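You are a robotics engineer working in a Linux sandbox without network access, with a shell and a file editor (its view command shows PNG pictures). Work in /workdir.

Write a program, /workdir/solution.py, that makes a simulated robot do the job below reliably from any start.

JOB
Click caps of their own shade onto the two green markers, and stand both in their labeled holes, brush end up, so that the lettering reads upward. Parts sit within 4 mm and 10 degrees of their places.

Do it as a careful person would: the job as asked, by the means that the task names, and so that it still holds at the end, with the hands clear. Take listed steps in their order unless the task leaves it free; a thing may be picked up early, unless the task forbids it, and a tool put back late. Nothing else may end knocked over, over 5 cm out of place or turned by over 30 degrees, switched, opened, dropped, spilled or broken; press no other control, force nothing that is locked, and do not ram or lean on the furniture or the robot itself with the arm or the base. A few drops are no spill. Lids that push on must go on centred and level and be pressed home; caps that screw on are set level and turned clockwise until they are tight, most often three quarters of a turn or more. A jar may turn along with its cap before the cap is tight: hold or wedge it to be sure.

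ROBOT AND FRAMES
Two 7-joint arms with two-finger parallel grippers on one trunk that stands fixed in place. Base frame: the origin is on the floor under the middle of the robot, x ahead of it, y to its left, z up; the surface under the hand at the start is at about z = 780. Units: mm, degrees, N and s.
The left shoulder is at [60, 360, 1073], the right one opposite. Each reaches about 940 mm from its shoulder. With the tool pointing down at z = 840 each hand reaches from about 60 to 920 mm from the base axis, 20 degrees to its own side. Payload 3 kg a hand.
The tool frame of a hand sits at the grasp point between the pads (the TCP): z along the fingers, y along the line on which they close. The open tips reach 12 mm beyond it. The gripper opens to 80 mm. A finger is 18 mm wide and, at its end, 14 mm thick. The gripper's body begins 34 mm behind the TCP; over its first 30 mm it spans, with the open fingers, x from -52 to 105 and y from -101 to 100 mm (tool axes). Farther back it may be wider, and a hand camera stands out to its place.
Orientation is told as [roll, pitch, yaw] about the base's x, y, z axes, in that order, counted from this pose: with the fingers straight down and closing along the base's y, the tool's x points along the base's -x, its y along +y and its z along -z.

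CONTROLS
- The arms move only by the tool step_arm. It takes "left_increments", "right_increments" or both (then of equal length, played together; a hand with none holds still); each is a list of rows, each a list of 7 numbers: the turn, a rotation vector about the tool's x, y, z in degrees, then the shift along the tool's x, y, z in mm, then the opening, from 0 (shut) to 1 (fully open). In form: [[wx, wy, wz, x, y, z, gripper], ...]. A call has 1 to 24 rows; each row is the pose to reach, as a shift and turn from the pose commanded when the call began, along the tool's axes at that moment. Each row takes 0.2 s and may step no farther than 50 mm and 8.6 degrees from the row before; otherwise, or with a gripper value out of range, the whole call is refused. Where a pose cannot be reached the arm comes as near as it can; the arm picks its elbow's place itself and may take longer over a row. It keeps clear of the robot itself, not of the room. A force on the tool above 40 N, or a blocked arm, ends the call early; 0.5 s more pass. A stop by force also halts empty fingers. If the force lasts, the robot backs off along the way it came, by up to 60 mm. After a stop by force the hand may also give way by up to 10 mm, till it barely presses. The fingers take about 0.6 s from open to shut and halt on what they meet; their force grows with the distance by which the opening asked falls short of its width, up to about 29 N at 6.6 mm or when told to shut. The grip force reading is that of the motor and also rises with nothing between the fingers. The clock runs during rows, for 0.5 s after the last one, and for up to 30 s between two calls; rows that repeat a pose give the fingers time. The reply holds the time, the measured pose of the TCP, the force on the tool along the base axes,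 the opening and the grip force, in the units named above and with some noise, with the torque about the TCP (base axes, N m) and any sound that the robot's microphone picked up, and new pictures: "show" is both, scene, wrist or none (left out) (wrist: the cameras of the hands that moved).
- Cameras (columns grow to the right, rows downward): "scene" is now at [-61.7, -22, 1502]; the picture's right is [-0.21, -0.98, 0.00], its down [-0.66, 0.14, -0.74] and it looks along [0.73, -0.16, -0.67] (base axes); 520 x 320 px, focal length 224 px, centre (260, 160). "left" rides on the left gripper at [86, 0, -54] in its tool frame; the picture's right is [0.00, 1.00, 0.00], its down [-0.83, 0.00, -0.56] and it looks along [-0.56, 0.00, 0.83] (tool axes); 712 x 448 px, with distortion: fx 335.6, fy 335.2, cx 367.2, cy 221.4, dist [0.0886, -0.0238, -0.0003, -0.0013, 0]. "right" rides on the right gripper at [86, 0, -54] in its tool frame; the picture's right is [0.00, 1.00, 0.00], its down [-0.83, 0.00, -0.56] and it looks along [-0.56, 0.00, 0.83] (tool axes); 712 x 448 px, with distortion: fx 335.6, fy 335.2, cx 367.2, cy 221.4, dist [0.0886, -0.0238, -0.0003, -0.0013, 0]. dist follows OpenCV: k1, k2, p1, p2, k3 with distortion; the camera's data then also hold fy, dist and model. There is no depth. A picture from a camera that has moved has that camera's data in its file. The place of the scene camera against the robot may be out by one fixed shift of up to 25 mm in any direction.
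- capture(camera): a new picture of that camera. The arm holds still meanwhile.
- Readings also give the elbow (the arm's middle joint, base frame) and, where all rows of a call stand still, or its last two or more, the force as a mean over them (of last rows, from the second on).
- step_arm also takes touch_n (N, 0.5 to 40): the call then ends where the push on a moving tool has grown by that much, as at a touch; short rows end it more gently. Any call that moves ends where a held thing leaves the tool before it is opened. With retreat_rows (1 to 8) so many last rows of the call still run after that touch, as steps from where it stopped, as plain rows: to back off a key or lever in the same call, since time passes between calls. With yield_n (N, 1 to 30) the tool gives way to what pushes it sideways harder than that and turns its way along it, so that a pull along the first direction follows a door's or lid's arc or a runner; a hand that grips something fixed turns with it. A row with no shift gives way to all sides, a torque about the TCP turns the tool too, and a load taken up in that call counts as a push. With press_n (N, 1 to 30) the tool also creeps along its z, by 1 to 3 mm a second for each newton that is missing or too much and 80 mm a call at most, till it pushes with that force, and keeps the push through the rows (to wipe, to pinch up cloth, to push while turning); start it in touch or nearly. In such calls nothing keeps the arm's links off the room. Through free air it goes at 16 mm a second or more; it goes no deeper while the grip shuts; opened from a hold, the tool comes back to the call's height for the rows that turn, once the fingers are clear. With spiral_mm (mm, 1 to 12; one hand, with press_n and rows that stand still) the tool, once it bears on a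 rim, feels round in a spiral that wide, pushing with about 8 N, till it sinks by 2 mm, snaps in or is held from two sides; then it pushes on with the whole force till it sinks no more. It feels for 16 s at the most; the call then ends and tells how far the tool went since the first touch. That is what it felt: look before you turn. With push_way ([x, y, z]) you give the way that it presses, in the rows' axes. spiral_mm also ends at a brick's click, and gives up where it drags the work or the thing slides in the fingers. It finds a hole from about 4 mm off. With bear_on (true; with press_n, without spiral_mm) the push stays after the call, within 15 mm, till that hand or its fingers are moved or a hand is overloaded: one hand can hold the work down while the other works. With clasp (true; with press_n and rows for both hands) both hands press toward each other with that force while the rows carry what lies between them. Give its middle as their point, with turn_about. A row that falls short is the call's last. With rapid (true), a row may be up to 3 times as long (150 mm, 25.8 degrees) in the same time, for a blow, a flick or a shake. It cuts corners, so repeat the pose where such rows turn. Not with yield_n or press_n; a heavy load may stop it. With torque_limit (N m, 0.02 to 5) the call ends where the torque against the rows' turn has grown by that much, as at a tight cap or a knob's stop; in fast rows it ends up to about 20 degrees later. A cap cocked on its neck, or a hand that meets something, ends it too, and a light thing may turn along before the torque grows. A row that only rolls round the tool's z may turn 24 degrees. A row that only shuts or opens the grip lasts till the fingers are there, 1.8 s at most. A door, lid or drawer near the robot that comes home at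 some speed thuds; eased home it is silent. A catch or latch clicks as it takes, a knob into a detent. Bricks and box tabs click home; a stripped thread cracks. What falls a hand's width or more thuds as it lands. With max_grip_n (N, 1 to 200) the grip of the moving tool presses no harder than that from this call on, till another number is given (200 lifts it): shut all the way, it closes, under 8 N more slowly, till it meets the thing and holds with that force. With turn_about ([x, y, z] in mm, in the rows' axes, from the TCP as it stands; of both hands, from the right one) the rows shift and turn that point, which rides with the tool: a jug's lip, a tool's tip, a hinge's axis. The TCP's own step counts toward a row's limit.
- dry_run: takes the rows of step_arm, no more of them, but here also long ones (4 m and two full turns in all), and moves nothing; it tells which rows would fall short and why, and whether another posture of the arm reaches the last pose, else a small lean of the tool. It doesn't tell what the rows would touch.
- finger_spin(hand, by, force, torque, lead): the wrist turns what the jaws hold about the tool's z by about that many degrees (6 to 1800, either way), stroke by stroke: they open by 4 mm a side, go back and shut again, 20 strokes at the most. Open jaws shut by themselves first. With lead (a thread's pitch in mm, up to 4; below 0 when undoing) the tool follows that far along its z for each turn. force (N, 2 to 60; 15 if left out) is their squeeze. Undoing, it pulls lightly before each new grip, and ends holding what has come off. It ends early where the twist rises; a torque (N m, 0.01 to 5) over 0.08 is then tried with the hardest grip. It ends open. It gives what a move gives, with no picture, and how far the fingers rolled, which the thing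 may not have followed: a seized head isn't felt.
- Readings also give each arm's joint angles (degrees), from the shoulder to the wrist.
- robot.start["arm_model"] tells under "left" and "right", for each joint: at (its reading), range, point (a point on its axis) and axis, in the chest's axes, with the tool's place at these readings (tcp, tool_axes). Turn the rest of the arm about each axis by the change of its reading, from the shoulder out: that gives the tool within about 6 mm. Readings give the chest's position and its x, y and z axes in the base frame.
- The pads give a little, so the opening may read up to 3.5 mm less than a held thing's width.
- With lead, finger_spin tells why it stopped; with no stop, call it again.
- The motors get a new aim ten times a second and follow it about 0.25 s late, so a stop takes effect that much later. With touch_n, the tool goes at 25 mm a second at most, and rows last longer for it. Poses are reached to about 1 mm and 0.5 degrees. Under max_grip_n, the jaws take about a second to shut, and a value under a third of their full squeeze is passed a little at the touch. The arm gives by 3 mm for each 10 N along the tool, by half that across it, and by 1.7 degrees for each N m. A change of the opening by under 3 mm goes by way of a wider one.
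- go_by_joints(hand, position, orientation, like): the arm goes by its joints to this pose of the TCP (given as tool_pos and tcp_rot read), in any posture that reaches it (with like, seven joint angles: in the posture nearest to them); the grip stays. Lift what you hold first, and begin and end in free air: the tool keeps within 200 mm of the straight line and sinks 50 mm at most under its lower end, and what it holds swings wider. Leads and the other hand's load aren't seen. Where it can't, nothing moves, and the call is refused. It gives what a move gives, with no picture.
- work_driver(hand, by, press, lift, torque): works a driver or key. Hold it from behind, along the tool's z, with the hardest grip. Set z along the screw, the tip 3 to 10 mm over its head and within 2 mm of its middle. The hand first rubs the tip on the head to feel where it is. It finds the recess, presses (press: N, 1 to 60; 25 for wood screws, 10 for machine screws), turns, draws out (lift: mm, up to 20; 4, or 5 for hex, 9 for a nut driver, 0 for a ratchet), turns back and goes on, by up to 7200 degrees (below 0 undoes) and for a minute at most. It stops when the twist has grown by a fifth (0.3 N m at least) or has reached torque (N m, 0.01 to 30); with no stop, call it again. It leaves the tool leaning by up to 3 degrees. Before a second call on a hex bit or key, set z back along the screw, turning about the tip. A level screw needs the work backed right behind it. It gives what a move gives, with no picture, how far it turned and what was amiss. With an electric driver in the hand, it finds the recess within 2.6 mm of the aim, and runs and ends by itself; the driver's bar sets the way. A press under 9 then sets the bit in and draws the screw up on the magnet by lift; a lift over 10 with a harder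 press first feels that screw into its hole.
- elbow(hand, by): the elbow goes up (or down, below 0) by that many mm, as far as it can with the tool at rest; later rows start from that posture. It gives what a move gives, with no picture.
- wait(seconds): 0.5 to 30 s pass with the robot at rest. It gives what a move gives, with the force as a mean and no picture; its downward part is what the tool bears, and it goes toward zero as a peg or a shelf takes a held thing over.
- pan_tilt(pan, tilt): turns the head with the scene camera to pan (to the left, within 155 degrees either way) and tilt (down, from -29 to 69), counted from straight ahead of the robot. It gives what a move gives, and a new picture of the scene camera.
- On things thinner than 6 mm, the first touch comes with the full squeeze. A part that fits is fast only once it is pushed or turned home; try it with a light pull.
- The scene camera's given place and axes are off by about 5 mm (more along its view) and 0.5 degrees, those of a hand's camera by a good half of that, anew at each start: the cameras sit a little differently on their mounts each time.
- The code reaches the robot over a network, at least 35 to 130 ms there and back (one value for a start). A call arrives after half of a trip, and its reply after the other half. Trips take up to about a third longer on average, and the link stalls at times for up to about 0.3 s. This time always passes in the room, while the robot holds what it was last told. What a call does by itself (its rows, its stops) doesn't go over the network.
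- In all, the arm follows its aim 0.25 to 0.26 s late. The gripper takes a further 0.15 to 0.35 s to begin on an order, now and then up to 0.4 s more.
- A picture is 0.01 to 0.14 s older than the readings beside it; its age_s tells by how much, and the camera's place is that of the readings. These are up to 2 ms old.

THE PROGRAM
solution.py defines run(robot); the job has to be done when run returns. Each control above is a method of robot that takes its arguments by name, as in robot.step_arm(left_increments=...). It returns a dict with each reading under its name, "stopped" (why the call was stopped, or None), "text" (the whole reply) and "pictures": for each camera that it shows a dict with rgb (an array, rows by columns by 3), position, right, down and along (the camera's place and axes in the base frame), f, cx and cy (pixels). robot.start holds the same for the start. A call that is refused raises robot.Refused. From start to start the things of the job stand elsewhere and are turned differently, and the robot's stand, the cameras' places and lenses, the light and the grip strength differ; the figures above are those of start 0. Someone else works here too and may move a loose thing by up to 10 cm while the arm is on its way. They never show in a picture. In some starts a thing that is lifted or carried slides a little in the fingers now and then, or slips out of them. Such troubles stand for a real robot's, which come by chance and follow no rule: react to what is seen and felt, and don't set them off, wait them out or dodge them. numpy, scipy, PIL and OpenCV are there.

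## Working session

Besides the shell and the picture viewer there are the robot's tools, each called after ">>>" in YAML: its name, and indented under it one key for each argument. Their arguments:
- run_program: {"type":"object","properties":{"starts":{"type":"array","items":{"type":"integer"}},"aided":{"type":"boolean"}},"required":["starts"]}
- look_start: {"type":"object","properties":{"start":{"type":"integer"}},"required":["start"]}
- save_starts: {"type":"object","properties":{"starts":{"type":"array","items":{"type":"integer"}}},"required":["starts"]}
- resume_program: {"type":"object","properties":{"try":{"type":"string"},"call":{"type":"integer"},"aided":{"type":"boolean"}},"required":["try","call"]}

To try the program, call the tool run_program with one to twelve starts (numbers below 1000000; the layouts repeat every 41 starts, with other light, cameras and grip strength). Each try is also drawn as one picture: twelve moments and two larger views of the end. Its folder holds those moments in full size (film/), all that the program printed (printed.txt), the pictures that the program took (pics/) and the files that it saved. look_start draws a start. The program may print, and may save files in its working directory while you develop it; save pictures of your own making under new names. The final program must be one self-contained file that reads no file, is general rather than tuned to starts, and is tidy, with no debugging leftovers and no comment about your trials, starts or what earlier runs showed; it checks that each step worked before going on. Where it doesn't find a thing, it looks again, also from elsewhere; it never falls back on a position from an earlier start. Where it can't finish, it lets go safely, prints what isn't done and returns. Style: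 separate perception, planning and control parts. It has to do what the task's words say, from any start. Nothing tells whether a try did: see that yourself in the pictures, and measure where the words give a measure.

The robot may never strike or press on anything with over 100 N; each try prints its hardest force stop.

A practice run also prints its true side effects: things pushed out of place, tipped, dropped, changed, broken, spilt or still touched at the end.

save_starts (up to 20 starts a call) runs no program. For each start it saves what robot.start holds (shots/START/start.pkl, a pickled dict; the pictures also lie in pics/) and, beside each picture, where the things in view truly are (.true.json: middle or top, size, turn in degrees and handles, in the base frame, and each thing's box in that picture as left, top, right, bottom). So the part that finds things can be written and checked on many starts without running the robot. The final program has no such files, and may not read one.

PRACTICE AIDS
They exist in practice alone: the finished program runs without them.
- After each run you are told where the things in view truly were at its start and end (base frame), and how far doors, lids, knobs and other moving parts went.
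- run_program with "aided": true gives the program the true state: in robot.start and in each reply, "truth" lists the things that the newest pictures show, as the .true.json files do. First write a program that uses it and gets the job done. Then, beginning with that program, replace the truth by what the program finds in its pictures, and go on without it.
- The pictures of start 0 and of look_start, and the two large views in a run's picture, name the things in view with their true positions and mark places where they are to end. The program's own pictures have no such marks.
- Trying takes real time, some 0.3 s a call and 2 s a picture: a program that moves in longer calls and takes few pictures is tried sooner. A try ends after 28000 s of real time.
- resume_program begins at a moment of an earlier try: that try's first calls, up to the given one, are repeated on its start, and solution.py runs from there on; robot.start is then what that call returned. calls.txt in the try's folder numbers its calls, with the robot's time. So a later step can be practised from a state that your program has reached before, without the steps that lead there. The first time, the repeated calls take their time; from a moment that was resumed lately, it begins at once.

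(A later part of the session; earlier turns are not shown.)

>>> run_program:
  starts: [2,7,16,25,31,36]
  aided: true

```text
start 2: the program ran to its end; ended at 100 s after 67 calls; force stops 0; side effects: none; picture: runs/012_start2/film.png
truly, at the start (base frame, mm): light green marker middle [660.0, -342.0, 790.0], turned 145.0 degrees; dark green marker middle [802.0, 29.0, 786.0], turned -113.0 degrees; light green brush tip cap middle [810.0, -106.0, 787.0], turned 33.0 degrees; light green fine tip cap middle [682.0, -24.0, 787.0], turned 72.0 degrees; dark green brush tip cap middle [675.0, 18.0, 797.0], turned -77.0 degrees; spray button middle [680.0, 375.0, 892.0], slid to -0.0 (shut 0.0, open 6.0); stamp cleaner spray middle [680.0, 375.0, 830.0], turned -90.0 degrees; stamp scrubber middle [675.0, 240.0, 786.0], turned -88.0 degrees; wooden marker stand middle [660.0, 112.0, 803.0], turned -90.0 degrees; turtle card strip middle [701.0, -227.0, 784.0]; flower stamp middle [800.0, 225.0, 789.0], turned -100.0 degrees; grid paper pad middle [698.0, -261.0, 782.0], turned -105.0 degrees; star stamp middle [795.0, 305.0, 789.0], turned -70.0 degrees; thanks stamp middle [795.0, 135.0, 789.0], turned -82.0 degrees; dark green fine tip cap middle [731.0, 59.0, 787.0], turned 67.0 degrees; gift box lid middle [675.0, 540.0, 816.0], turned -84.0 degrees
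truly, at the end (base frame, mm): light green marker middle [660.0, -342.0, 790.0], turned 145.0 degrees; dark green marker middle [802.0, 29.0, 786.0], turned -113.0 degrees; light green brush tip cap middle [810.0, -106.0, 787.0], turned 33.0 degrees; light green fine tip cap middle [682.0, -24.0, 787.0], turned 72.0 degrees; dark green brush tip cap middle [675.0, 18.0, 797.0], turned -77.0 degrees; dark green fine tip cap middle [731.0, 59.0, 787.0], turned 67.0 degrees; wooden marker stand middle [660.0, 112.0, 803.0], turned -90.0 degrees; thanks stamp middle [795.0, 135.0, 789.0], turned -82.0 degrees; flower stamp middle [800.0, 225.0, 789.0], turned -100.0 degrees; stamp scrubber middle [675.0, 240.0, 786.0], turned -88.0 degrees; star stamp middle [795.0, 305.0, 789.0], turned -70.0 degrees; black ink pad lid middle [915.0, 105.0, 794.0], turned -86.0 degrees; stamp cleaner spray middle [680.0, 375.0, 830.0], turned -90.0 degrees; gold ink pad lid middle [920.0, 225.0, 794.0], turned -93.0 degrees; black ink pad middle [915.0, 105.0, 787.0], turned -86.0 degrees; gold ink pad middle [920.0, 225.0, 787.0], turned -93.0 degrees
truly, parts that move: spray button slides from 0 (shut) to 6 (open) mm: -0 at the start, -0 to -0 on the way, -0 at the end; square punch lever turns from 0 (shut) to 20 (open) degrees: -0 at the start, -0 to -0 on the way, -0 at the end; stamp press lid turns from 0 (shut) to 178 (open) degrees: -0 at the start, -0 to -0 on the way, -0 at the end; turtle stamp case lid turns from 0 (shut) to 178 (open) degrees: -0 at the start, -0 to -0 on the way, -0 at the end

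start 7: the program ran to its end; ended at 123 s after 76 calls; force stops 0; side effects: none; picture: runs/012_start7/film.png
truly, at the start (base frame, mm): light green marker middle [580.0, -223.0, 790.0], turned 153.0 degrees; dark green marker middle [671.0, 78.0, 786.0], turned -126.0 degrees; light green brush tip cap middle [698.0, 31.0, 787.0], turned 41.0 degrees; light green fine tip cap middle [742.0, 128.0, 787.0], turned 28.0 degrees; dark green brush tip cap middle [545.0, 95.0, 797.0], turned -90.0 degrees; spray button middle [580.0, 475.0, 892.0], slid to -0.0 (shut 0.0, open 6.0); wooden marker stand middle [560.0, 212.0, 803.0], turned -90.0 degrees; grid paper pad middle [608.0, -137.0, 782.0], turned -97.0 degrees; stamp scrubber middle [575.0, 340.0, 786.0], turned -88.0 degrees; turtle card strip middle [606.0, -103.0, 784.0]; stamp cleaner spray middle [580.0, 475.0, 830.0], turned -90.0 degrees; flower stamp middle [700.0, 325.0, 789.0], turned -100.0 degrees; thanks stamp middle [695.0, 235.0, 789.0], turned -82.0 degrees; dark green fine tip cap middle [609.0, 122.0, 787.0], turned 54.0 degrees; star stamp middle [695.0, 405.0, 789.0], turned -70.0 degrees; white card panel middle [598.0, -395.0, 780.0]
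truly, at the end (base frame, mm): light green marker middle [580.0, -223.0, 790.0], turned 153.0 degrees; dark green marker middle [671.0, 78.0, 786.0], turned -126.0 degrees; light green brush tip cap middle [698.0, 31.0, 787.0], turned 41.0 degrees; light green fine tip cap middle [742.0, 128.0, 787.0], turned 28.0 degrees; dark green brush tip cap middle [545.0, 95.0, 797.0], turned -90.0 degrees; black ink pad lid middle [815.0, 205.0, 794.0], turned -86.0 degrees; black ink pad middle [815.0, 205.0, 787.0], turned -86.0 degrees; thanks stamp middle [695.0, 235.0, 789.0], turned -82.0 degrees; dark green fine tip cap middle [609.0, 122.0, 787.0], turned 54.0 degrees; turtle stamp middle [794.0, -29.0, 789.0], turned -40.0 degrees; wooden marker stand middle [560.0, 212.0, 803.0], turned -90.0 degrees; flower stamp middle [700.0, 325.0, 789.0], turned -100.0 degrees; blue card blank middle [922.0, 35.0, 780.0]; gold ink pad lid middle [820.0, 325.0, 794.0], turned -93.0 degrees; gold ink pad middle [820.0, 325.0, 787.0], turned -93.0 degrees; white card panel middle [598.0, -395.0, 780.0]
truly, parts that move: spray button slides from 0 (shut) to 6 (open) mm: -0 at the start, -0 to -0 on the way, -0 at the end; square punch lever turns from 0 (shut) to 20 (open) degrees: -0 at the start, -0 to -0 on the way, -0 at the end; turtle stamp case lid turns from 0 (shut) to 178 (open) degrees: -0 at the start, -0 to -0 on the way, -0 at the end; square punch ram slides from 0 (shut) to 8 (open) mm: -0 at the start, -0 to -0 on the way, -0 at the end

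start 16: the program ran to its end; ended at 105 s after 67 calls; force stops 1, the hardest at 40 N; side effects: none; picture: runs/012_start16/film.png
truly, at the start (base frame, mm): light green marker middle [574.0, -242.0, 790.0], turned 142.0 degrees; dark green marker middle [707.0, 54.0, 786.0], turned -113.0 degrees; light green brush tip cap middle [738.0, -15.0, 787.0], turned 30.0 degrees; light green fine tip cap middle [766.0, 107.0, 787.0], turned 69.0 degrees; dark green brush tip cap middle [580.0, 44.0, 797.0], turned -78.0 degrees; spray button middle [630.0, 425.0, 892.0], slid to -0.0 (shut 0.0, open 6.0); wooden marker stand middle [610.0, 162.0, 803.0], turned -90.0 degrees; grid paper pad middle [617.0, -163.0, 782.0], turned -108.0 degrees; turtle card strip middle [622.0, -129.0, 784.0]; stamp scrubber middle [625.0, 290.0, 786.0], turned -88.0 degrees; stamp cleaner spray middle [630.0, 425.0, 830.0], turned -90.0 degrees; dark green fine tip cap middle [636.0, 84.0, 787.0], turned 67.0 degrees; thanks stamp middle [745.0, 185.0, 789.0], turned -82.0 degrees; flower stamp middle [750.0, 275.0, 789.0], turned -100.0 degrees; star stamp middle [745.0, 355.0, 789.0], turned -70.0 degrees; white card panel middle [648.0, -445.0, 780.0]
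truly, at the end (base frame, mm): light green marker middle [574.0, -242.0, 790.0], turned 142.0 degrees; dark green marker middle [707.0, 54.0, 786.0], turned -113.0 degrees; light green brush tip cap middle [738.0, -15.0, 787.0], turned 30.0 degrees; light green fine tip cap middle [766.0, 107.0, 787.0], turned 69.0 degrees; dark green brush tip cap middle [580.0, 44.0, 797.0], turned -78.0 degrees; thanks stamp middle [745.0, 185.0, 789.0], turned -82.0 degrees; black ink pad lid middle [865.0, 155.0, 794.0], turned -86.0 degrees; black ink pad middle [865.0, 155.0, 787.0], turned -86.0 degrees; wooden marker stand middle [610.0, 162.0, 803.0], turned -90.0 degrees; flower stamp middle [750.0, 275.0, 789.0], turned -100.0 degrees; gold ink pad lid middle [870.0, 275.0, 794.0], turned -93.0 degrees; gold ink pad middle [870.0, 275.0, 787.0], turned -93.0 degrees; turtle stamp middle [844.0, -79.0, 789.0], turned -40.0 degrees; orange fine tip cap middle [993.0, 149.0, 791.0], turned 90.0 degrees; stamp scrubber middle [625.0, 290.0, 786.0], turned -88.0 degrees; blue card blank middle [972.0, -15.0, 780.0]
truly, parts that move: spray button slides from 0 (shut) to 6 (open) mm: -0 at the start, -0 to -0 on the way, -0 at the end; square punch lever turns from 0 (shut) to 20 (open) degrees: -0 at the start, -0 to -0 on the way, -0 at the end; turtle stamp case lid turns from 0 (shut) to 178 (open) degrees: -0 at the start, -0 to -0 on the way, -0 at the end

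start 25: the program ran to its end; ended at 110 s after 76 calls; force stops 0; side effects: none; picture: runs/012_start25/film.png
truly, at the start (base frame, mm): light green marker middle [743.0, -123.0, 790.0], turned 177.0 degrees; dark green marker middle [831.0, 187.0, 786.0], turned -127.0 degrees; light green brush tip cap middle [745.0, 156.0, 787.0], turned 65.0 degrees; light green fine tip cap middle [873.0, 194.0, 787.0], turned 48.0 degrees; dark green brush tip cap middle [705.0, 208.0, 797.0], turned -92.0 degrees; turtle card strip middle [717.0, -4.0, 784.0]; grid paper pad middle [732.0, -34.0, 782.0], turned -73.0 degrees; wooden marker stand middle [710.0, 312.0, 803.0], turned -90.0 degrees; white card panel middle [748.0, -295.0, 780.0]; stamp scrubber middle [725.0, 440.0, 786.0], turned -88.0 degrees; dark green fine tip cap middle [770.0, 233.0, 787.0], turned 53.0 degrees
truly, at the end (base frame, mm): light green marker middle [743.0, -123.0, 790.0], turned 177.0 degrees; dark green marker middle [831.0, 187.0, 786.0], turned -127.0 degrees; light green brush tip cap middle [745.0, 156.0, 787.0], turned 65.0 degrees; light green fine tip cap middle [873.0, 194.0, 787.0], turned 48.0 degrees; dark green brush tip cap middle [705.0, 208.0, 797.0], turned -92.0 degrees; dark green fine tip cap middle [770.0, 233.0, 787.0], turned 53.0 degrees; wooden marker stand middle [710.0, 312.0, 803.0], turned -90.0 degrees; thanks stamp middle [845.0, 335.0, 789.0], turned -82.0 degrees; turtle card strip middle [717.0, -4.0, 784.0]; green card strip middle [740.0, -410.0, 780.0]; stamp scrubber middle [725.0, 440.0, 786.0], turned -88.0 degrees; grid paper pad middle [732.0, -34.0, 782.0], turned -73.0 degrees; flower stamp middle [850.0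, 425.0, 789.0], turned -100.0 degrees; white card panel middle [748.0, -295.0, 780.0]; dotted embossing plate middle [725.0, -575.0, 783.0], turned -88.0 degrees; turtle stamp middle [944.0, 71.0, 789.0], turned -40.0 degrees
truly, parts that move: square punch ram slides from 0 (shut) to 8 (open) mm: -0 at the start, -0 to -0 on the way, -0 at the end; square punch lever turns from 0 (shut) to 20 (open) degrees: -0 at the start, -0 to -0 on the way, -0 at the end; embossing machine crank turns from 0 (shut) to 360 (open) degrees: -0 at the start, -0 to -0 on the way, -0 at the end; turtle stamp case lid turns from 0 (shut) to 178 (open) degrees: -0 at the start, -0 to -0 on the way, -0 at the end

start 31: the program ran to its end; ended at 75 s after 47 calls; force stops 2, the hardest at 49 N; side effects: none; picture: runs/012_start31/film.png
truly, at the start (base frame, mm): light green marker middle [684.0, -338.0, 790.0], turned 171.0 degrees; dark green marker middle [771.0, -22.0, 786.0], turned -126.0 degrees; light green brush tip cap middle [716.0, -60.0, 787.0], turned 59.0 degrees; light green fine tip cap middle [838.0, 67.0, 787.0], turned 67.0 degrees; dark green brush tip cap middle [645.0, -5.0, 797.0], turned -90.0 degrees; turtle card strip middle [671.0, -217.0, 784.0]; spray button middle [680.0, 375.0, 892.0], slid to -0.0 (shut 0.0, open 6.0); wooden marker stand middle [660.0, 112.0, 803.0], turned -90.0 degrees; grid paper pad middle [683.0, -248.0, 782.0], turned -79.0 degrees; stamp scrubber middle [675.0, 240.0, 786.0], turned -88.0 degrees; stamp cleaner spray middle [680.0, 375.0, 830.0], turned -90.0 degrees; dark green fine tip cap middle [709.0, 22.0, 787.0], turned 54.0 degrees; white card panel middle [698.0, -495.0, 780.0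]; thanks stamp middle [795.0, 135.0, 789.0], turned -82.0 degrees; flower stamp middle [800.0, 225.0, 789.0], turned -100.0 degrees; star stamp middle [795.0, 305.0, 789.0], turned -70.0 degrees
truly, at the end (base frame, mm): light green marker middle [684.0, -338.0, 790.0], turned 171.0 degrees; dark green marker middle [771.0, -22.0, 786.0], turned -126.0 degrees; light green brush tip cap middle [716.0, -60.0, 787.0], turned 59.0 degrees; light green fine tip cap middle [838.0, 67.0, 787.0], turned 67.0 degrees; dark green brush tip cap middle [645.0, -5.0, 797.0], turned -90.0 degrees; dark green fine tip cap middle [709.0, 22.0, 787.0], turned 54.0 degrees; black ink pad lid middle [915.0, 105.0, 794.0], turned -86.0 degrees; thanks stamp middle [795.0, 135.0, 789.0], turned -82.0 degrees; black ink pad middle [915.0, 105.0, 787.0], turned -86.0 degrees; turtle card strip middle [671.0, -217.0, 784.0]; wooden marker stand middle [660.0, 112.0, 803.0], turned -90.0 degrees; flower stamp middle [800.0, 225.0, 789.0], turned -100.0 degrees; grid paper pad middle [683.0, -248.0, 782.0], turned -79.0 degrees; gold ink pad lid middle [920.0, 225.0, 794.0], turned -93.0 degrees; turtle stamp middle [894.0, -129.0, 789.0], turned -40.0 degrees; gold ink pad middle [920.0, 225.0, 787.0], turned -93.0 degrees
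truly, parts that move: spray button slides from 0 (shut) to 6 (open) mm: -0 at the start, -0 to -0 on the way, -0 at the end; square punch lever turns from 0 (shut) to 20 (open) degrees: -0 at the start, -0 to -0 on the way, -0 at the end; turtle stamp case lid turns from 0 (shut) to 178 (open) degrees: -0 at the start, -0 to -0 on the way, -0 at the end

start 36: the program ran to its end; ended at 79 s after 53 calls; force stops 2, the hardest at 40 N; side effects: none; picture: runs/012_start36/film.png
truly, at the start (base frame, mm): light green marker middle [643.0, -288.0, 790.0], turned 159.0 degrees; dark green marker middle [760.0, 28.0, 786.0], turned -120.0 degrees; light green brush tip cap middle [731.0, -23.0, 787.0], turned 47.0 degrees; light green fine tip cap middle [802.0, 97.0, 787.0], turned 79.0 degrees; dark green brush tip cap middle [633.0, 33.0, 797.0], turned -85.0 degrees; spray button middle [680.0, 425.0, 892.0], slid to -0.0 (shut 0.0, open 6.0); turtle card strip middle [655.0, -167.0, 784.0]; wooden marker stand middle [660.0, 162.0, 803.0], turned -90.0 degrees; grid paper pad middle [660.0, -200.0, 782.0], turned -91.0 degrees; stamp scrubber middle [675.0, 290.0, 786.0], turned -88.0 degrees; stamp cleaner spray middle [680.0, 425.0, 830.0], turned -90.0 degrees; dark green fine tip cap middle [694.0, 66.0, 787.0], turned 60.0 degrees; thanks stamp middle [795.0, 185.0, 789.0], turned -82.0 degrees; flower stamp middle [800.0, 275.0, 789.0], turned -100.0 degrees; star stamp middle [795.0, 355.0, 789.0], turned -70.0 degrees
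truly, at the end (base frame, mm): light green marker middle [643.0, -288.0, 790.0], turned 159.0 degrees; dark green marker middle [760.0, 28.0, 786.0], turned -120.0 degrees; light green brush tip cap middle [731.0, -23.0, 787.0], turned 47.0 degrees; light green fine tip cap middle [802.0, 97.0, 787.0], turned 79.0 degrees; dark green brush tip cap middle [633.0, 33.0, 797.0], turned -85.0 degrees; dark green fine tip cap middle [694.0, 66.0, 787.0], turned 60.0 degrees; wooden marker stand middle [660.0, 162.0, 803.0], turned -90.0 degrees; thanks stamp middle [795.0, 185.0, 789.0], turned -82.0 degrees; stamp scrubber middle [675.0, 290.0, 786.0], turned -88.0 degrees; flower stamp middle [800.0, 275.0, 789.0], turned -100.0 degrees; turtle card strip middle [655.0, -167.0, 784.0]; grid paper pad middle [660.0, -200.0, 782.0], turned -91.0 degrees; star stamp middle [795.0, 355.0, 789.0], turned -70.0 degrees; stamp cleaner spray middle [680.0, 425.0, 830.0], turned -90.0 degrees; black ink pad lid middle [915.0, 155.0, 794.0], turned -86.0 degrees; black ink pad middle [915.0, 155.0, 787.0], turned -86.0 degrees
truly, parts that move: spray button slides from 0 (shut) to 6 (open) mm: -0 at the start, -0 to -0 on the way, -0 at the end; square punch lever turns from 0 (shut) to 20 (open) degrees: -0 at the start, -0 to -0 on the way, -0 at the end; turtle stamp case lid turns from 0 (shut) to 178 (open) degrees: -0 at the start, -0 to -0 on the way, -0 at the end; square punch ram slides from 0 (shut) to 8 (open) mm: -0 at the start, -0 to -0 on the way, -0 at the end
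```

```bash
cd /workdir; for s in 2 7 16 25 31 36; do echo == $s; cut -c1-330 runs/012_start$s/log.txt; done; tail -12 runs/012_start31/calls.txt | cut -c1-200
```

```text
== 2
[93s #63]    refused go_by_joints it found no way there; nothing moved
[97s #64]      step_arm left [725.1, 159.9, 948.5] F [0.3, -0.2, -0.7] w 80.1 None ['left hand out of reach, approached as far as the arm can: row 11 (row 11: the arm would meet the other arm; short by 11.0 mm and 1.0 degrees)']
[98s #65]      step_arm left [725.1, 160.2, 949.0] F [-0.9, -0.6, -0.7] w 80.1 None ['left hand out of reach, approached as far as the arm can: row 1 (row 1: the arm would meet the other arm; short by 26.0 mm and 1.0 degrees)']
[99s #66]      step_arm left [725.3, 160.3, 949.1] F [-0.3, 0.3, -0.5] w 80.1 None ['left hand out of reach, approached as far as the arm can: row 1 (row 1: the arm would meet the other arm; short by 26.0 mm and 1.0 degrees)']
[100s #67]      step_arm left [725.3, 160.3, 949.0] F [0.0, 0.2, -0.2] w 80.1 None ['left hand out of reach, approached as far as the arm can: row 1 (row 1: the arm would meet the other arm; short by 26.0 mm and 1.0 degrees)']
[100s #67] setback the left hand fell short
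[100s #67] END 86.82363939285278
== 7
[123s #76] END 108.40322852134705
== 16
[75s #51]    refused go_by_joints it found no way there; nothing moved
[79s #52]      step_arm left [638.3, 205.3, 953.5] F [0.1, 0.9, -0.3] w 80.3 stopped in row 11 (right hand): the force on the tool passed its limit at 40 N (the readings are from after the stop) (hand on the other arm); the commanded pose is now the measured one ['left hand out of reach, approached as far as the arm can: row 11 
[79s #52] setback the left hand was stopped: stopped in row 11 (right hand): the force on the tool passed its limit at 40 N (the readings are from after the stop) (hand on the other arm); the commanded pose is now the measured one
[82s #53]      step_arm right [585.9, 28.2, 921.3] F [-0.4, 0.4, -0.3] w 32.4 None ['stops so far: 1, the hardest at 40 N']
[84s #54]      go_by_joints right [602.3, -217.3, 957.1] F [-0.1, -0.8, 0.1] w 32.4 None ['stops so far: 1, the hardest at 40 N']
[87s #55]      go_by_joints right [519.2, -420.5, 1000.3] F [-0.1, -0.9, -0.4] w 32.4 None ['stops so far: 1, the hardest at 40 N']
[89s #56]      go_by_joints left [782.4, 151.3, 924.8] F [-0.8, 1.0, -0.1] w 80.3 None ['stops so far: 1, the hardest at 40 N']
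[90s #57]      step_arm left [781.9, 152.3, 845.7] F [-0.1, -0.3, 0.4] w 80.3 None ['stops so far: 1, the hardest at 40 N']
[92s #59]      step_arm left [783.5, 153.4, 923.9] F [-0.2, -0.1, 0.6] w 80.3 None ['stops so far: 1, the hardest at 40 N']
[95s #60]      go_by_joints left [768.5, 124.8, 917.0] F [0.4, -1.0, -0.1] w 80.3 None ['stops so far: 1, the hardest at 40 N']
[97s #61]      go_by_joints left [758.5, 85.9, 923.5] F [0.3, -0.3, 0.3] w 80.3 None ['stops so far: 1, the hardest at 40 N']
[99s #62]      step_arm left [759.1, 86.5, 858.4] F [-0.4, 0.3, 0.5] w 80.3 None ['stops so far: 1, the hardest at 40 N']
[100s #64]      step_arm left [758.1, 86.7, 920.8] F [0.5, -0.4, 0.4] w 80.3 None ['stops so far: 1, the hardest at 40 N']
[103s #65]      go_by_joints left [766.1, 106.7, 922.0] F [0.1, 0.4, -0.3] w 80.3 None ['stops so far: 1, the hardest at 40 N']
[105s #66]      step_arm left [767.1, 105.2, 870.0] F [-0.4, -0.3, 0.5] w 31.3 None ['stops so far: 1, the hardest at 40 N']
[105s #67] END 95.31182670593262
== 25
[110s #76] END 100.92729306221008
== 31
[55s #37]    refused go_by_joints it found no way there; nothing moved
[60s #38]      step_arm left [732.9, 65.8, 941.2] F [-1.2, 2.1, 1.6] w 79.6 None ['left hand out of reach, approached as far as the arm can: row 14 (row 14: the arm would meet the other arm; short by 13.0 mm and 1.0 degrees)']
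[60s #39]      step_arm left [732.8, 66.1, 941.3] F [-0.6, 2.0, 1.0] w 79.6 None ['left hand out of reach, approached as far as the arm can: row 1 (row 1: the arm would meet the other arm; short by 24.0 mm and 2.0 degrees)']
[61s #40]      step_arm left [732.7, 66.1, 941.3] F [-1.4, 2.5, 0.3] w 79.6 None ['left hand out of reach, approached as far as the arm can: row 1 (row 1: the arm would meet the other arm; short by 25.0 mm and 2.0 degrees)']
[62s #41]      step_arm left [732.7, 66.1, 941.3] F [-1.4, 1.1, 1.6] w 79.6 None ['left hand out of reach, approached as far as the arm can: row 1 (row 1: the arm would meet the other arm; short by 24.0 mm and 2.0 degrees)']
[62s #41] setback the left hand fell short
[64s #42]      step_arm right [715.9, -62.7, 885.8] F [0.1, -0.5, 0.0] w 31.9 stopped in row 3 (right hand): the force on the tool passed its limit at 40 N (the readings are from after the stop); the commanded pose is now the measured one ['stops so far: 1, the hardest at 40 N']
[64s #42] setback the right hand was stopped: stopped in row 3 (right hand): the force on the tool passed its limit at 40 N (the readings are from after the stop); the commanded pose is now the measured one
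[64s #43]    refused go_by_joints it found no way there; nothing moved
[64s #43]      go_by_joints left [732.4, 65.9, 942.2] F [0.2, 0.3, 0.4] w 79.6 stopped in row 3 (right hand): the force on the tool passed its limit at 40 N (the readings are from after the stop); the commanded pose is now the measured one ['stops so far: 1, the hardest at 40 N']
[69s #44]      step_arm left [786.7, 59.9, 933.3] F [7.0, 6.2, 7.9] w 79.6 None ['stops so far: 1, the hardest at 40 N']
[70s #45]      step_arm left [784.0, 58.7, 930.8] F [12.2, 12.4, 11.1] w 79.6 None ['stops so far: 1, the hardest at 40 N']
[73s #46]      go_by_joints left [837.6, 63.6, 933.9] F [18.2, -11.8, 13.5] w 79.6 None ['stops so far: 1, the hardest at 40 N']
[75s #47]      step_arm left [837.2, 64.2, 911.8] F [0.8, -5.0, 7.6] w 48.6 stopped in row 3 (left hand): the force on the tool passed its limit at 49 N (the readings are from after the stop) (hand on the other arm); the commanded pose is now the measured one ['the left forearm leant on something, up to 17 N', 'stops so far: 2, 
[75s #47] setback the left hand was stopped: stopped in row 3 (left hand): the force on the tool passed its limit at 49 N (the readings are from after the stop) (hand on the other arm); the commanded pose is now the measured one
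[75s #47] END 68.25980424880981
== 36
[71s #51]    refused go_by_joints it found no way there; nothing moved
[76s #52]      step_arm left [695.2, 185.4, 953.3] F [-0.6, 1.1, -1.1] w 80.0 stopped in row 11 (right hand): the force on the tool passed its limit at 40 N (the readings are from after the stop) (hand on the other arm); the commanded pose is now the measured one ['left hand out of reach, approached as far as the arm can: row 10
[76s #52] setback the left hand was stopped: stopped in row 11 (right hand): the force on the tool passed its limit at 40 N (the readings are from after the stop) (hand on the other arm); the commanded pose is now the measured one
[78s #53]      step_arm right [641.8, 12.8, 905.2] F [-1.1, 0.2, 0.6] w 32.1 stopped in row 3 (left hand): the force on the tool passed its limit at 40 N (the readings are from after the stop); the commanded pose is now the measured one ['stops so far: 2, the hardest at 40 N']
[78s #53] setback the right hand was stopped: stopped in row 3 (left hand): the force on the tool passed its limit at 40 N (the readings are from after the stop); the commanded pose is now the measured one
[78s #53] END 74.93739485740662
34 53.4 s go_by_joints
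35 54.7 s step_arm
36 54.8 s capture
37 59.5 s step_arm
38 60.4 s step_arm
39 61.2 s step_arm
40 62.0 s step_arm
41 64.3 s step_arm
42 69.4 s step_arm
43 70.4 s step_arm
44 73.3 s go_by_joints
45 74.7 s step_arm
```

```bash
cd /workdir && ls && wc -l src/*.py && cat mk.sh && cat src/a_geometry.py src/b1_camera.py src/b2_fit.py
```

```text
__pycache__
ba.pkl
ba.py
cal.pkl
crop.py
dev
fing.py
m1.py
m2.py
m3.py
m4.py
m5.py
mk.sh
mont.py
old
pics
rows0.pkl
rows20.pkl
runs
shots
show.py
solution.py
src
start0
t_cal.py
t_det.py
t_fit.py
t_plan.py
t_sum.py
t_wave.py
tab.py
v
  100 src/a_geometry.py
  163 src/b1_camera.py
  122 src/b2_fit.py
  258 src/b3_detect.py
  134 src/b4_world.py
   79 src/c1_arm.py
  257 src/c2_plan.py
  112 src/d1_body.py
  374 src/d2_job.py
 1599 total
#!/bin/bash
cd /workdir; cat src/*.py > solution.py; for f in "$@"; do cat dev/$f.py >> solution.py; done; python3 -m py_compile solution.py && wc -l solution.py
"""Cap the two green markers and stand them, brush end up, in their labeled holes.

One hand holds a marker while the other clicks on caps of its shade. Each capped marker is
laid on bare table; then they are taken up again near the brush end and lowered into the stand.
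Units are mm, degrees and N. Poses are 4 x 4 matrices, in the base frame unless said otherwise.
"""
import copy
import itertools
import warnings
from dataclasses import dataclass, field
from functools import cached_property, lru_cache

import cv2
import numpy as np
from scipy.ndimage import gaussian_filter1d, map_coordinates
from scipy.spatial.transform import Rotation

HANDS = ("left", "right")
OTHER = {"left": "right", "right": "left"}
SIDE = {"left": 1, "right": -1}
UP = np.array([0.0, 0.0, 1.0])
TOOL_DOWN = np.diag([-1.0, 1.0, -1.0])
TABLE_Z = 780.0
WORK_RADIUS = 1050.0

# A part's x runs along it: toward a cap's mouth, toward a marker's brush end.
BARREL_HALF, BARREL_RADIUS = 44.0, 6.5
CAP_HALF, CAP_RADIUS = 17.5, 6.75
NECK_END, NIB_END = 62.5, 70.5
CAPPED_HALF = BARREL_HALF + 2 * CAP_HALF
SHADES = ("dark", "light")
PALE = 0.48  # blue over green, midway between the two shades of cap

# The stand's origin is the middle of its top; x runs along the row of holes, y toward the labels.
STAND_HALF, STAND_HEIGHT = (40.0, 26.0), 46.0
HOLE_PITCH, HOLE_HALF, HOLE_DEPTH = 20.0, 10.0, 40.0


# ---------------------------------------------------------------- geometry

def unit(v):
    v = np.asarray(v, float)
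    return v / np.linalg.norm(v, axis=-1, keepdims=True)


def pose(position=(0, 0, 0), rotation=np.eye(3)):
    T = np.eye(4)
    T[:3, :3], T[:3, 3] = rotation, position
    return T


def shift(x=0.0, y=0.0, z=0.0):
    return pose((x, y, z))


def turn(x=0.0, y=0.0, z=0.0):
    """Rotation given as a rotation vector in degrees."""
    return pose(rotation=cv2.Rodrigues(np.radians(np.array([x, y, z], float)))[0])


def frame(position, x, z):
    """Pose with the given x axis and its z axis as near to z as that allows."""
    x = unit(x)
    y = unit(np.cross(z, x))
    return pose(position, np.c_[x, y, np.cross(x, y)])


def inverse(T):
    return pose(-T[:3, :3].T @ T[:3, 3], T[:3, :3].T)


def carry(T, points):
    return np.asarray(points, float) @ T[:3, :3].T + T[:3, 3]


def rotation_vector(R):
    return np.degrees(Rotation.from_matrix(R).as_rotvec())


def gap(A, B):
    """Distance and angle between two poses."""
    return (np.linalg.norm(A[:3, 3] - B[:3, 3]),
            np.linalg.norm(rotation_vector(A[:3, :3].T @ B[:3, :3])))


def between(A, B, share):
    """The pose that share of the way from A to B."""
    D = inverse(A) @ B
    return A @ shift(*share * D[:3, 3]) @ turn(*share * rotation_vector(D[:3, :3]))


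def tool_pose(position, angles):
    return pose(position, Rotation.from_euler("xyz", angles, degrees=True).as_matrix() @ TOOL_DOWN)


def tool_angles(T):
    with warnings.catch_warnings():
        warnings.simplefilter("ignore")
        return Rotation.from_matrix(T[:3, :3] @ TOOL_DOWN).as_euler("xyz", degrees=True)


# ---------------------------------------------------------------- perception: cameras

# A finger as two frusta, each section given as z, half width, inner and outer y beyond the opening.
FINGER_SECTIONS = (((11, 9, 0, 14), (-6, 9, 0, 16)), ((-6, 9, 8, 17), (-36, 11, 12, 28)))


def finger_corners(tool, opening):
    return [carry(tool, [[x * half, s * (opening / 2 + y), z]
                         for z, half, *ys in sections for x in (-1, 1) for y in ys])
            for s, sections in itertools.product((-1, 1), FINGER_SECTIONS)]


class View:
    """One picture, with its camera's pose and the colour maps that the parts show up in."""

    def __init__(self, picture, camera, gain=(1, 1, 1)):
        self.rgb = np.asarray(picture["rgb"], np.float32) * np.asarray(gain, np.float32)
        self.camera = camera
        self.hidden = np.zeros(self.rgb.shape[:2], np.uint8)
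        self.f = picture["f"]
        self.matrix = np.array([[self.f, 0, picture["cx"]],
                                [0, picture.get("fy", self.f), picture["cy"]], [0, 0, 1]], float)
        self.dist = np.array(picture.get("dist", np.zeros(5)), float)

    def project(self, points):
        q = (np.asarray(points, float) - self.camera[:3, 3]) @ self.camera[:3, :3]
        depth = np.maximum(q[..., 2], 1.0)
        x, y = q[..., 0] / depth, q[..., 1] / depth
        k1, k2, p1, p2, k3 = self.dist
        r = np.minimum(x * x + y * y, 2.0)
        radial = 1 + r * (k1 + r * (k2 + r * k3))
        u = x * radial + 2 * p1 * x * y + p2 * (r + 2 * x * x)
        v = y * radial + 2 * p2 * x * y + p1 * (r + 2 * y * y)
        return np.stack([u, v], -1) * self.matrix[[0, 1], [0, 1]] + self.matrix[:2, 2]

    def on_plane(self, pixels, z):
        flat = cv2.undistortPoints(np.asarray(pixels, float).reshape(-1, 1, 2), self.matrix, self.dist)
        rays = np.c_[flat.reshape(-1, 2), np.ones(len(flat))] @ self.camera[:3, :3].T
        eye = self.camera[:3, 3]
        return eye + rays * ((z - eye[2]) / np.minimum(rays[:, 2], -1e-3))[:, None]

    def scale(self, point):
        """Pixels per mm at a point."""
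        return self.f / max((point - self.camera[:3, 3]) @ self.camera[:3, 2], 20.0)

    def inside(self, pixels, margin=4):
        size = np.array(self.rgb.shape[1::-1])
        return np.all((pixels >= margin) & (pixels <= size - 1 - margin), axis=-1)

    @cached_property
    def chroma(self):
        """Linear measures of greenness (caps, nibs) and blueness (barrels), for exact edges."""
        r, g, b = self.rgb.transpose(2, 0, 1)
        return {"green": g - (r + b) / 2, "teal": (g + b) / 2 - r}

    @cached_property
    def likeness(self):
        """From 0 to 1, how much each pixel looks like a cap or nib, and like a barrel."""
        r, g, b = cv2.GaussianBlur(self.rgb, (0, 0), 0.6).transpose(2, 0, 1)
        cool = (g + b) / 2
        return {"green": ramp((g - (r + b) / 2) / (g + 15), 0.08, 0.2) * ramp((g - r) / (g + 15), -0.02, 0.05)
                * ramp((r - b) / (g + 15), -0.08, 0.02),
                "teal": ramp((cool - r) / (cool + 15), 0.08, 0.22) * ramp(cool, 190, 150)
                * ramp((b - r) / (cool + 15), 0.05, 0.15) * ramp((g - r) / (cool + 15), 0.02, 0.1)}

    def cover(self, pieces):
        """The pixels that convex pieces cover, each given by its corners."""
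        mask = np.zeros_like(self.hidden)
        for corners in pieces:
            if (corners.mean(0) - self.camera[:3, 3]) @ self.camera[:3, 2] > 20:
                cv2.fillConvexPoly(mask, cv2.convexHull(np.round(self.project(corners)).astype(np.int32)), 1)
        return mask

    def without(self, pieces):
        """The same view, in which what lies behind these pieces doesn't count."""
        view = copy.copy(self)
        view.hidden = self.hidden | cv2.dilate(self.cover(pieces), np.ones((5, 5), np.uint8))
        return view

    def shows(self, pixels):
        return self.inside(pixels) & (sample(self.hidden, pixels) == 0)


def ramp(values, zero, one):
    return np.clip((values - zero) / (one - zero), 0, 1)


def sample(image, pixels):
    return map_coordinates(image, [pixels[..., 1], pixels[..., 0]], order=1, mode="nearest")


def find_edges(image, pixels, normals, reach):
    """Along each normal, the offset of the steepest fall within reach, and its height."""
    offsets = np.arange(-reach - 3, reach + 3.01, 0.5)
    profile = sample(image, pixels[:, None] + offsets[:, None] * normals[:, None])
    fall = -gaussian_filter1d(profile, 1.6, axis=1, order=1)
    near = np.exp(-0.5 * (offsets / (1.3 * reach)) ** 2) * (np.abs(offsets) <= reach)
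    k = np.clip(np.argmax(fall * near, axis=1), 1, len(offsets) - 2)
    a, b, c = (fall[np.arange(len(k)), k + i] for i in (-1, 0, 1))
    peak = np.clip(0.5 * (a - c) / np.minimum(a - 2 * b + c, -1e-9), -1, 1)
    return offsets[k] + 0.5 * peak, np.maximum(b, 0)


def robust_step(residual, params, sigma, weight, width):
    """One Gauss-Newton step with outliers damped; the params' prior is 0 +- sigma."""
    r = residual(params)
    J = np.stack([residual(params + 0.01 * e) - r for e in np.eye(len(params))], 1) / 0.01
    w = weight / (1 + (r / width) ** 2)
    prior = width ** 2 / np.asarray(sigma, float) ** 2
    return params - np.linalg.solve(J.T @ (J * w[:, None]) + np.diag(prior), J.T @ (w * r) + prior * params)


def pad_edges(opening):
    """Points on the edges of the dark finger pads (tool frame), with tangents and outward normals."""
    edges = []
    for s in (-1, 1):
        y = opening / 2
        edges += [([8.65, s * (y + 9.42 - 0.012 * z), z], [0, 0, 1], [0, s, 0]) for z in np.linspace(-3, 7, 10)]
        edges += [([x, s * (y + 8.05), -5.8], [1, 0, 0], [0, s, 0]) for x in np.linspace(-6, 6, 8)]
        edges += [([8.65, s * (y + d), 9.5], [0, 1, 0], [0, 0, 1]) for d in np.linspace(2.5, 7, 6)]
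        edges += [([-8.0, s * (y + d), -5.8], [0, 1, 0], [-1, 0, 0]) for d in np.linspace(1.5, 6, 6)]
    return np.array(edges, float).transpose(1, 0, 2)


def calibrate(picture, tool, opening):
    """A hand camera's true pose in the tool frame and its white balance, from the open fingers.

    Also returns the share of the pads' outline that was found.
    """
    given = inverse(tool) @ pose(picture["position"], np.c_[picture["right"], picture["down"], picture["along"]])
    given[:3, :3] = Rotation.from_matrix(given[:3, :3]).as_matrix()
    view = View(picture, given)
    grey = view.rgb.mean(2)
    points, tangents, outward = pad_edges(opening)

    def pixels(params, where=points):
        view.camera = given @ shift(*params[:3]) @ turn(z=params[3])
        return view.project(where)

    zero = np.zeros(4)
    normals = unit((pixels(zero, points + 0.1 * tangents) - pixels(zero))[:, ::-1] * [1, -1])
    normals *= np.sign(((pixels(zero, points + 0.1 * outward) - pixels(zero)) * normals).sum(1))[:, None]
    dark = -np.log(cv2.GaussianBlur(grey, (0, 0), 1.5) + 15)

    across = np.arange(-8, 8.1, 1.0)
    shifts = np.array(list(itertools.product(across, across, np.arange(-15, 15.1, 2.5))))
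    at = pixels(zero, points - (shifts @ given[:3, :3].T)[:, None])
    contrast = np.clip(sample(dark, at - 3 * normals) - sample(dark, at + 3 * normals), -0.3, 0.7)
    params = np.r_[shifts[contrast.mean(1).argmax()], 0]
    for reach in (5, 3, 2, 2):
        at = pixels(params)
        offset, height = find_edges(dark if reach > 2 else -grey, at, normals, reach)
        found = at + offset[:, None] * normals
        weight = np.minimum(height / np.median(height), 1)
        for _ in range(3):
            params = robust_step(lambda p: ((pixels(p) - found) * normals).sum(1), params,
                                 (5, 5, 10, 0.5), weight, reach / 4)
    share = np.mean(np.abs(((pixels(params) - found) * normals).sum(1)) < 1)
    flanks = [[x, s * (opening / 2 + 7.8 - 0.12 * z), z] for s in (-1, 1) for x in (-3, 0, 3) for z in (-11, -14, -17)]
    white = np.array([np.median(sample(view.rgb[..., c], view.project(flanks))) for c in range(3)])
    return view.camera, white.mean() / white, share


# ---------------------------------------------------------------- perception: fitting outlines

def square(x, radius, chamfer):
    a, b = radius, radius - chamfer
    return [[x, y, z] for y, z in ((a, -b), (a, b), (b, a), (-b, a), (-a, b), (-a, -b), (-b, -a), (b, -a))]


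def disc(x, radius):
    return [[x, radius * np.cos(t), radius * np.sin(t)] for t in np.arange(12) * np.pi / 6]


def cap_corners(mouth, way):
    """A cap with its mouth at x = mouth and its closed end further along way."""
    back = mouth + way * 2 * CAP_HALF
    return np.array(square(mouth, CAP_RADIUS, 2.4) + square(back - way * 1.2, CAP_RADIUS, 2.4)
                    + square(back, CAP_RADIUS - 1.0, 2.0))


def cap_shape():
    """A shape is a list of convex pieces, each a colour and its corners."""
    return [("green", cap_corners(CAP_HALF, -1))]


def marker_shape(capped):
    pieces = [("teal", np.array(square(-BARREL_HALF, BARREL_RADIUS, 1.5) + square(BARREL_HALF, BARREL_RADIUS, 1.5)))]
    for end in (1, -1):
        if end in capped:
            pieces.append(("green", cap_corners(end * BARREL_HALF, end)))
            continue
        pieces.append(("teal", np.array(disc(end * BARREL_HALF, 4.9) + disc(end * 55.5, 4.9)
                                        + disc(end * 60.0, 3.2) + disc(end * NECK_END, 2.4))))
        pieces.append(("green", np.array(disc(end * NECK_END, 1.9) + disc(end * (NIB_END - 3), 1.2)
                                         + disc(end * NIB_END, 0.3))))
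    return pieces


def stand_shape():
    """The two green labels on the stand's top."""
    return [("green", np.array([[s * HOLE_PITCH + x, y, 0] for x in (-15.3, 15.3) for y in (12.6, 23.4)]))
            for s in (-1, 1)]


def within(hull, pixels):
    sides = np.roll(hull, -1, 0) - hull
    offsets = pixels[:, None] - hull
    return np.all(sides[:, 0] * offsets[..., 1] - sides[:, 1] * offsets[..., 0] >= 0, axis=1)


def outline(shape, T, view):
    """Points on the visible outline of a shape (in its own frame), their pixels, normals and colours."""
    hulls, lines = [], []
    for k, (colour, corners) in enumerate(shape):
        pixels = view.project(carry(T, corners))
        order = cv2.convexHull(pixels.astype(np.float32), returnPoints=False)[:, 0]
        hulls.append(pixels[order])
        lines += [(k, corners[a], corners[b]) for a, b in zip(order, np.roll(order, -1))]
    eye = carry(inverse(T), view.camera[:3, 3])
    for k, (colour, corners) in enumerate(shape):
        if k and colour == "green" and abs(corners[0, 0]) == BARREL_HALF:
            for a, b in zip(corners[:8], np.roll(corners[:8], -1, 0)):
                if unit((a + b) * [0, 1, 1]) @ unit(eye - a) > 0.3:
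                    lines.append((-k, *((a, b) if a[0] < 0 else (b, a))))
    starts, ends = (np.array([line[i] for line in lines]) for i in (1, 2))
    counts = np.round(np.linalg.norm(ends - starts, axis=1) / 1.2).astype(int)
    line = np.repeat(np.arange(len(lines)), counts)
    share = np.concatenate([(np.arange(n) + 0.5) / max(n, 1) for n in counts])
    along = (ends - starts)[line]
    points = starts[line] + share[:, None] * along
    piece = np.array([k for k, _, _ in lines])[line]
    pixels = view.project(carry(T, points))
    tangents = view.project(carry(T, points + 0.1 * unit(along))) - pixels
    normals = unit(tangents[:, ::-1] * [1, -1] + 1e-9)
    keep = view.shows(pixels)
    for k, hull in enumerate(hulls):
        keep &= (piece < 0) | (piece == k) | ~within(hull, pixels + normals)
    colours = np.array([colour for colour, _ in shape])[np.abs(piece)]
    return points[keep], pixels[keep], normals[keep], colours[keep]


def outline_score(shape, T, views):
    """From -1 to 1: how well the shape's colours fill its outline and end there."""
    scores = []
    for view in views:
        _, pixels, normals, colours = outline(shape, T, view)
        step = max(1.5, 0.7 * view.scale(T[:3, 3])) * normals
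        for colour, image in view.likeness.items():
            on = colours == colour
            scores += list(sample(image, (pixels - step)[on]) - sample(image, (pixels + step)[on]))
    return np.sum(scores) / max(len(scores), 40)


def fit_shape(shape, place, sigma, views, reaches=(5, 3, 2, 1, 1), params=None):
    """Moves a shape, whose pose is place(params), until its outline lies on the edges seen.

    Each round seeks the edges within one of the reaches (mm). Returns the params and their score.
    """
    params = np.zeros(len(sigma)) if params is None else np.array(params, float)
    for reach in reaches:
        T, terms = place(params), []
        for view in views:
            points, pixels, normals, colours = outline(shape, T, view)
            span = max(reach * view.scale(T[:3, 3]), 1.5)
            for colour in set(colours):
                on = colours == colour
                exact = reach < 1
                offset, height = find_edges((view.chroma if exact else view.likeness)[colour],
                                            pixels[on], normals[on], span)
                weight = np.minimum(height / (3.0 if exact else 0.1), 1) ** 2
                terms.append((view, points[on], pixels[on] + offset[:, None] * normals[on], normals[on], weight))
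        if not terms:
            break

        def residual(p):
            T = place(p)
            return np.concatenate([((view.project(carry(T, points)) - found) * normals).sum(1)
                                   for view, points, found, normals, _ in terms])

        for _ in range(2):
            params = robust_step(residual, params, sigma, np.concatenate([t[4] for t in terms]), max(span / 2, 0.8))
    return params, outline_score(shape, place(params), views)
```

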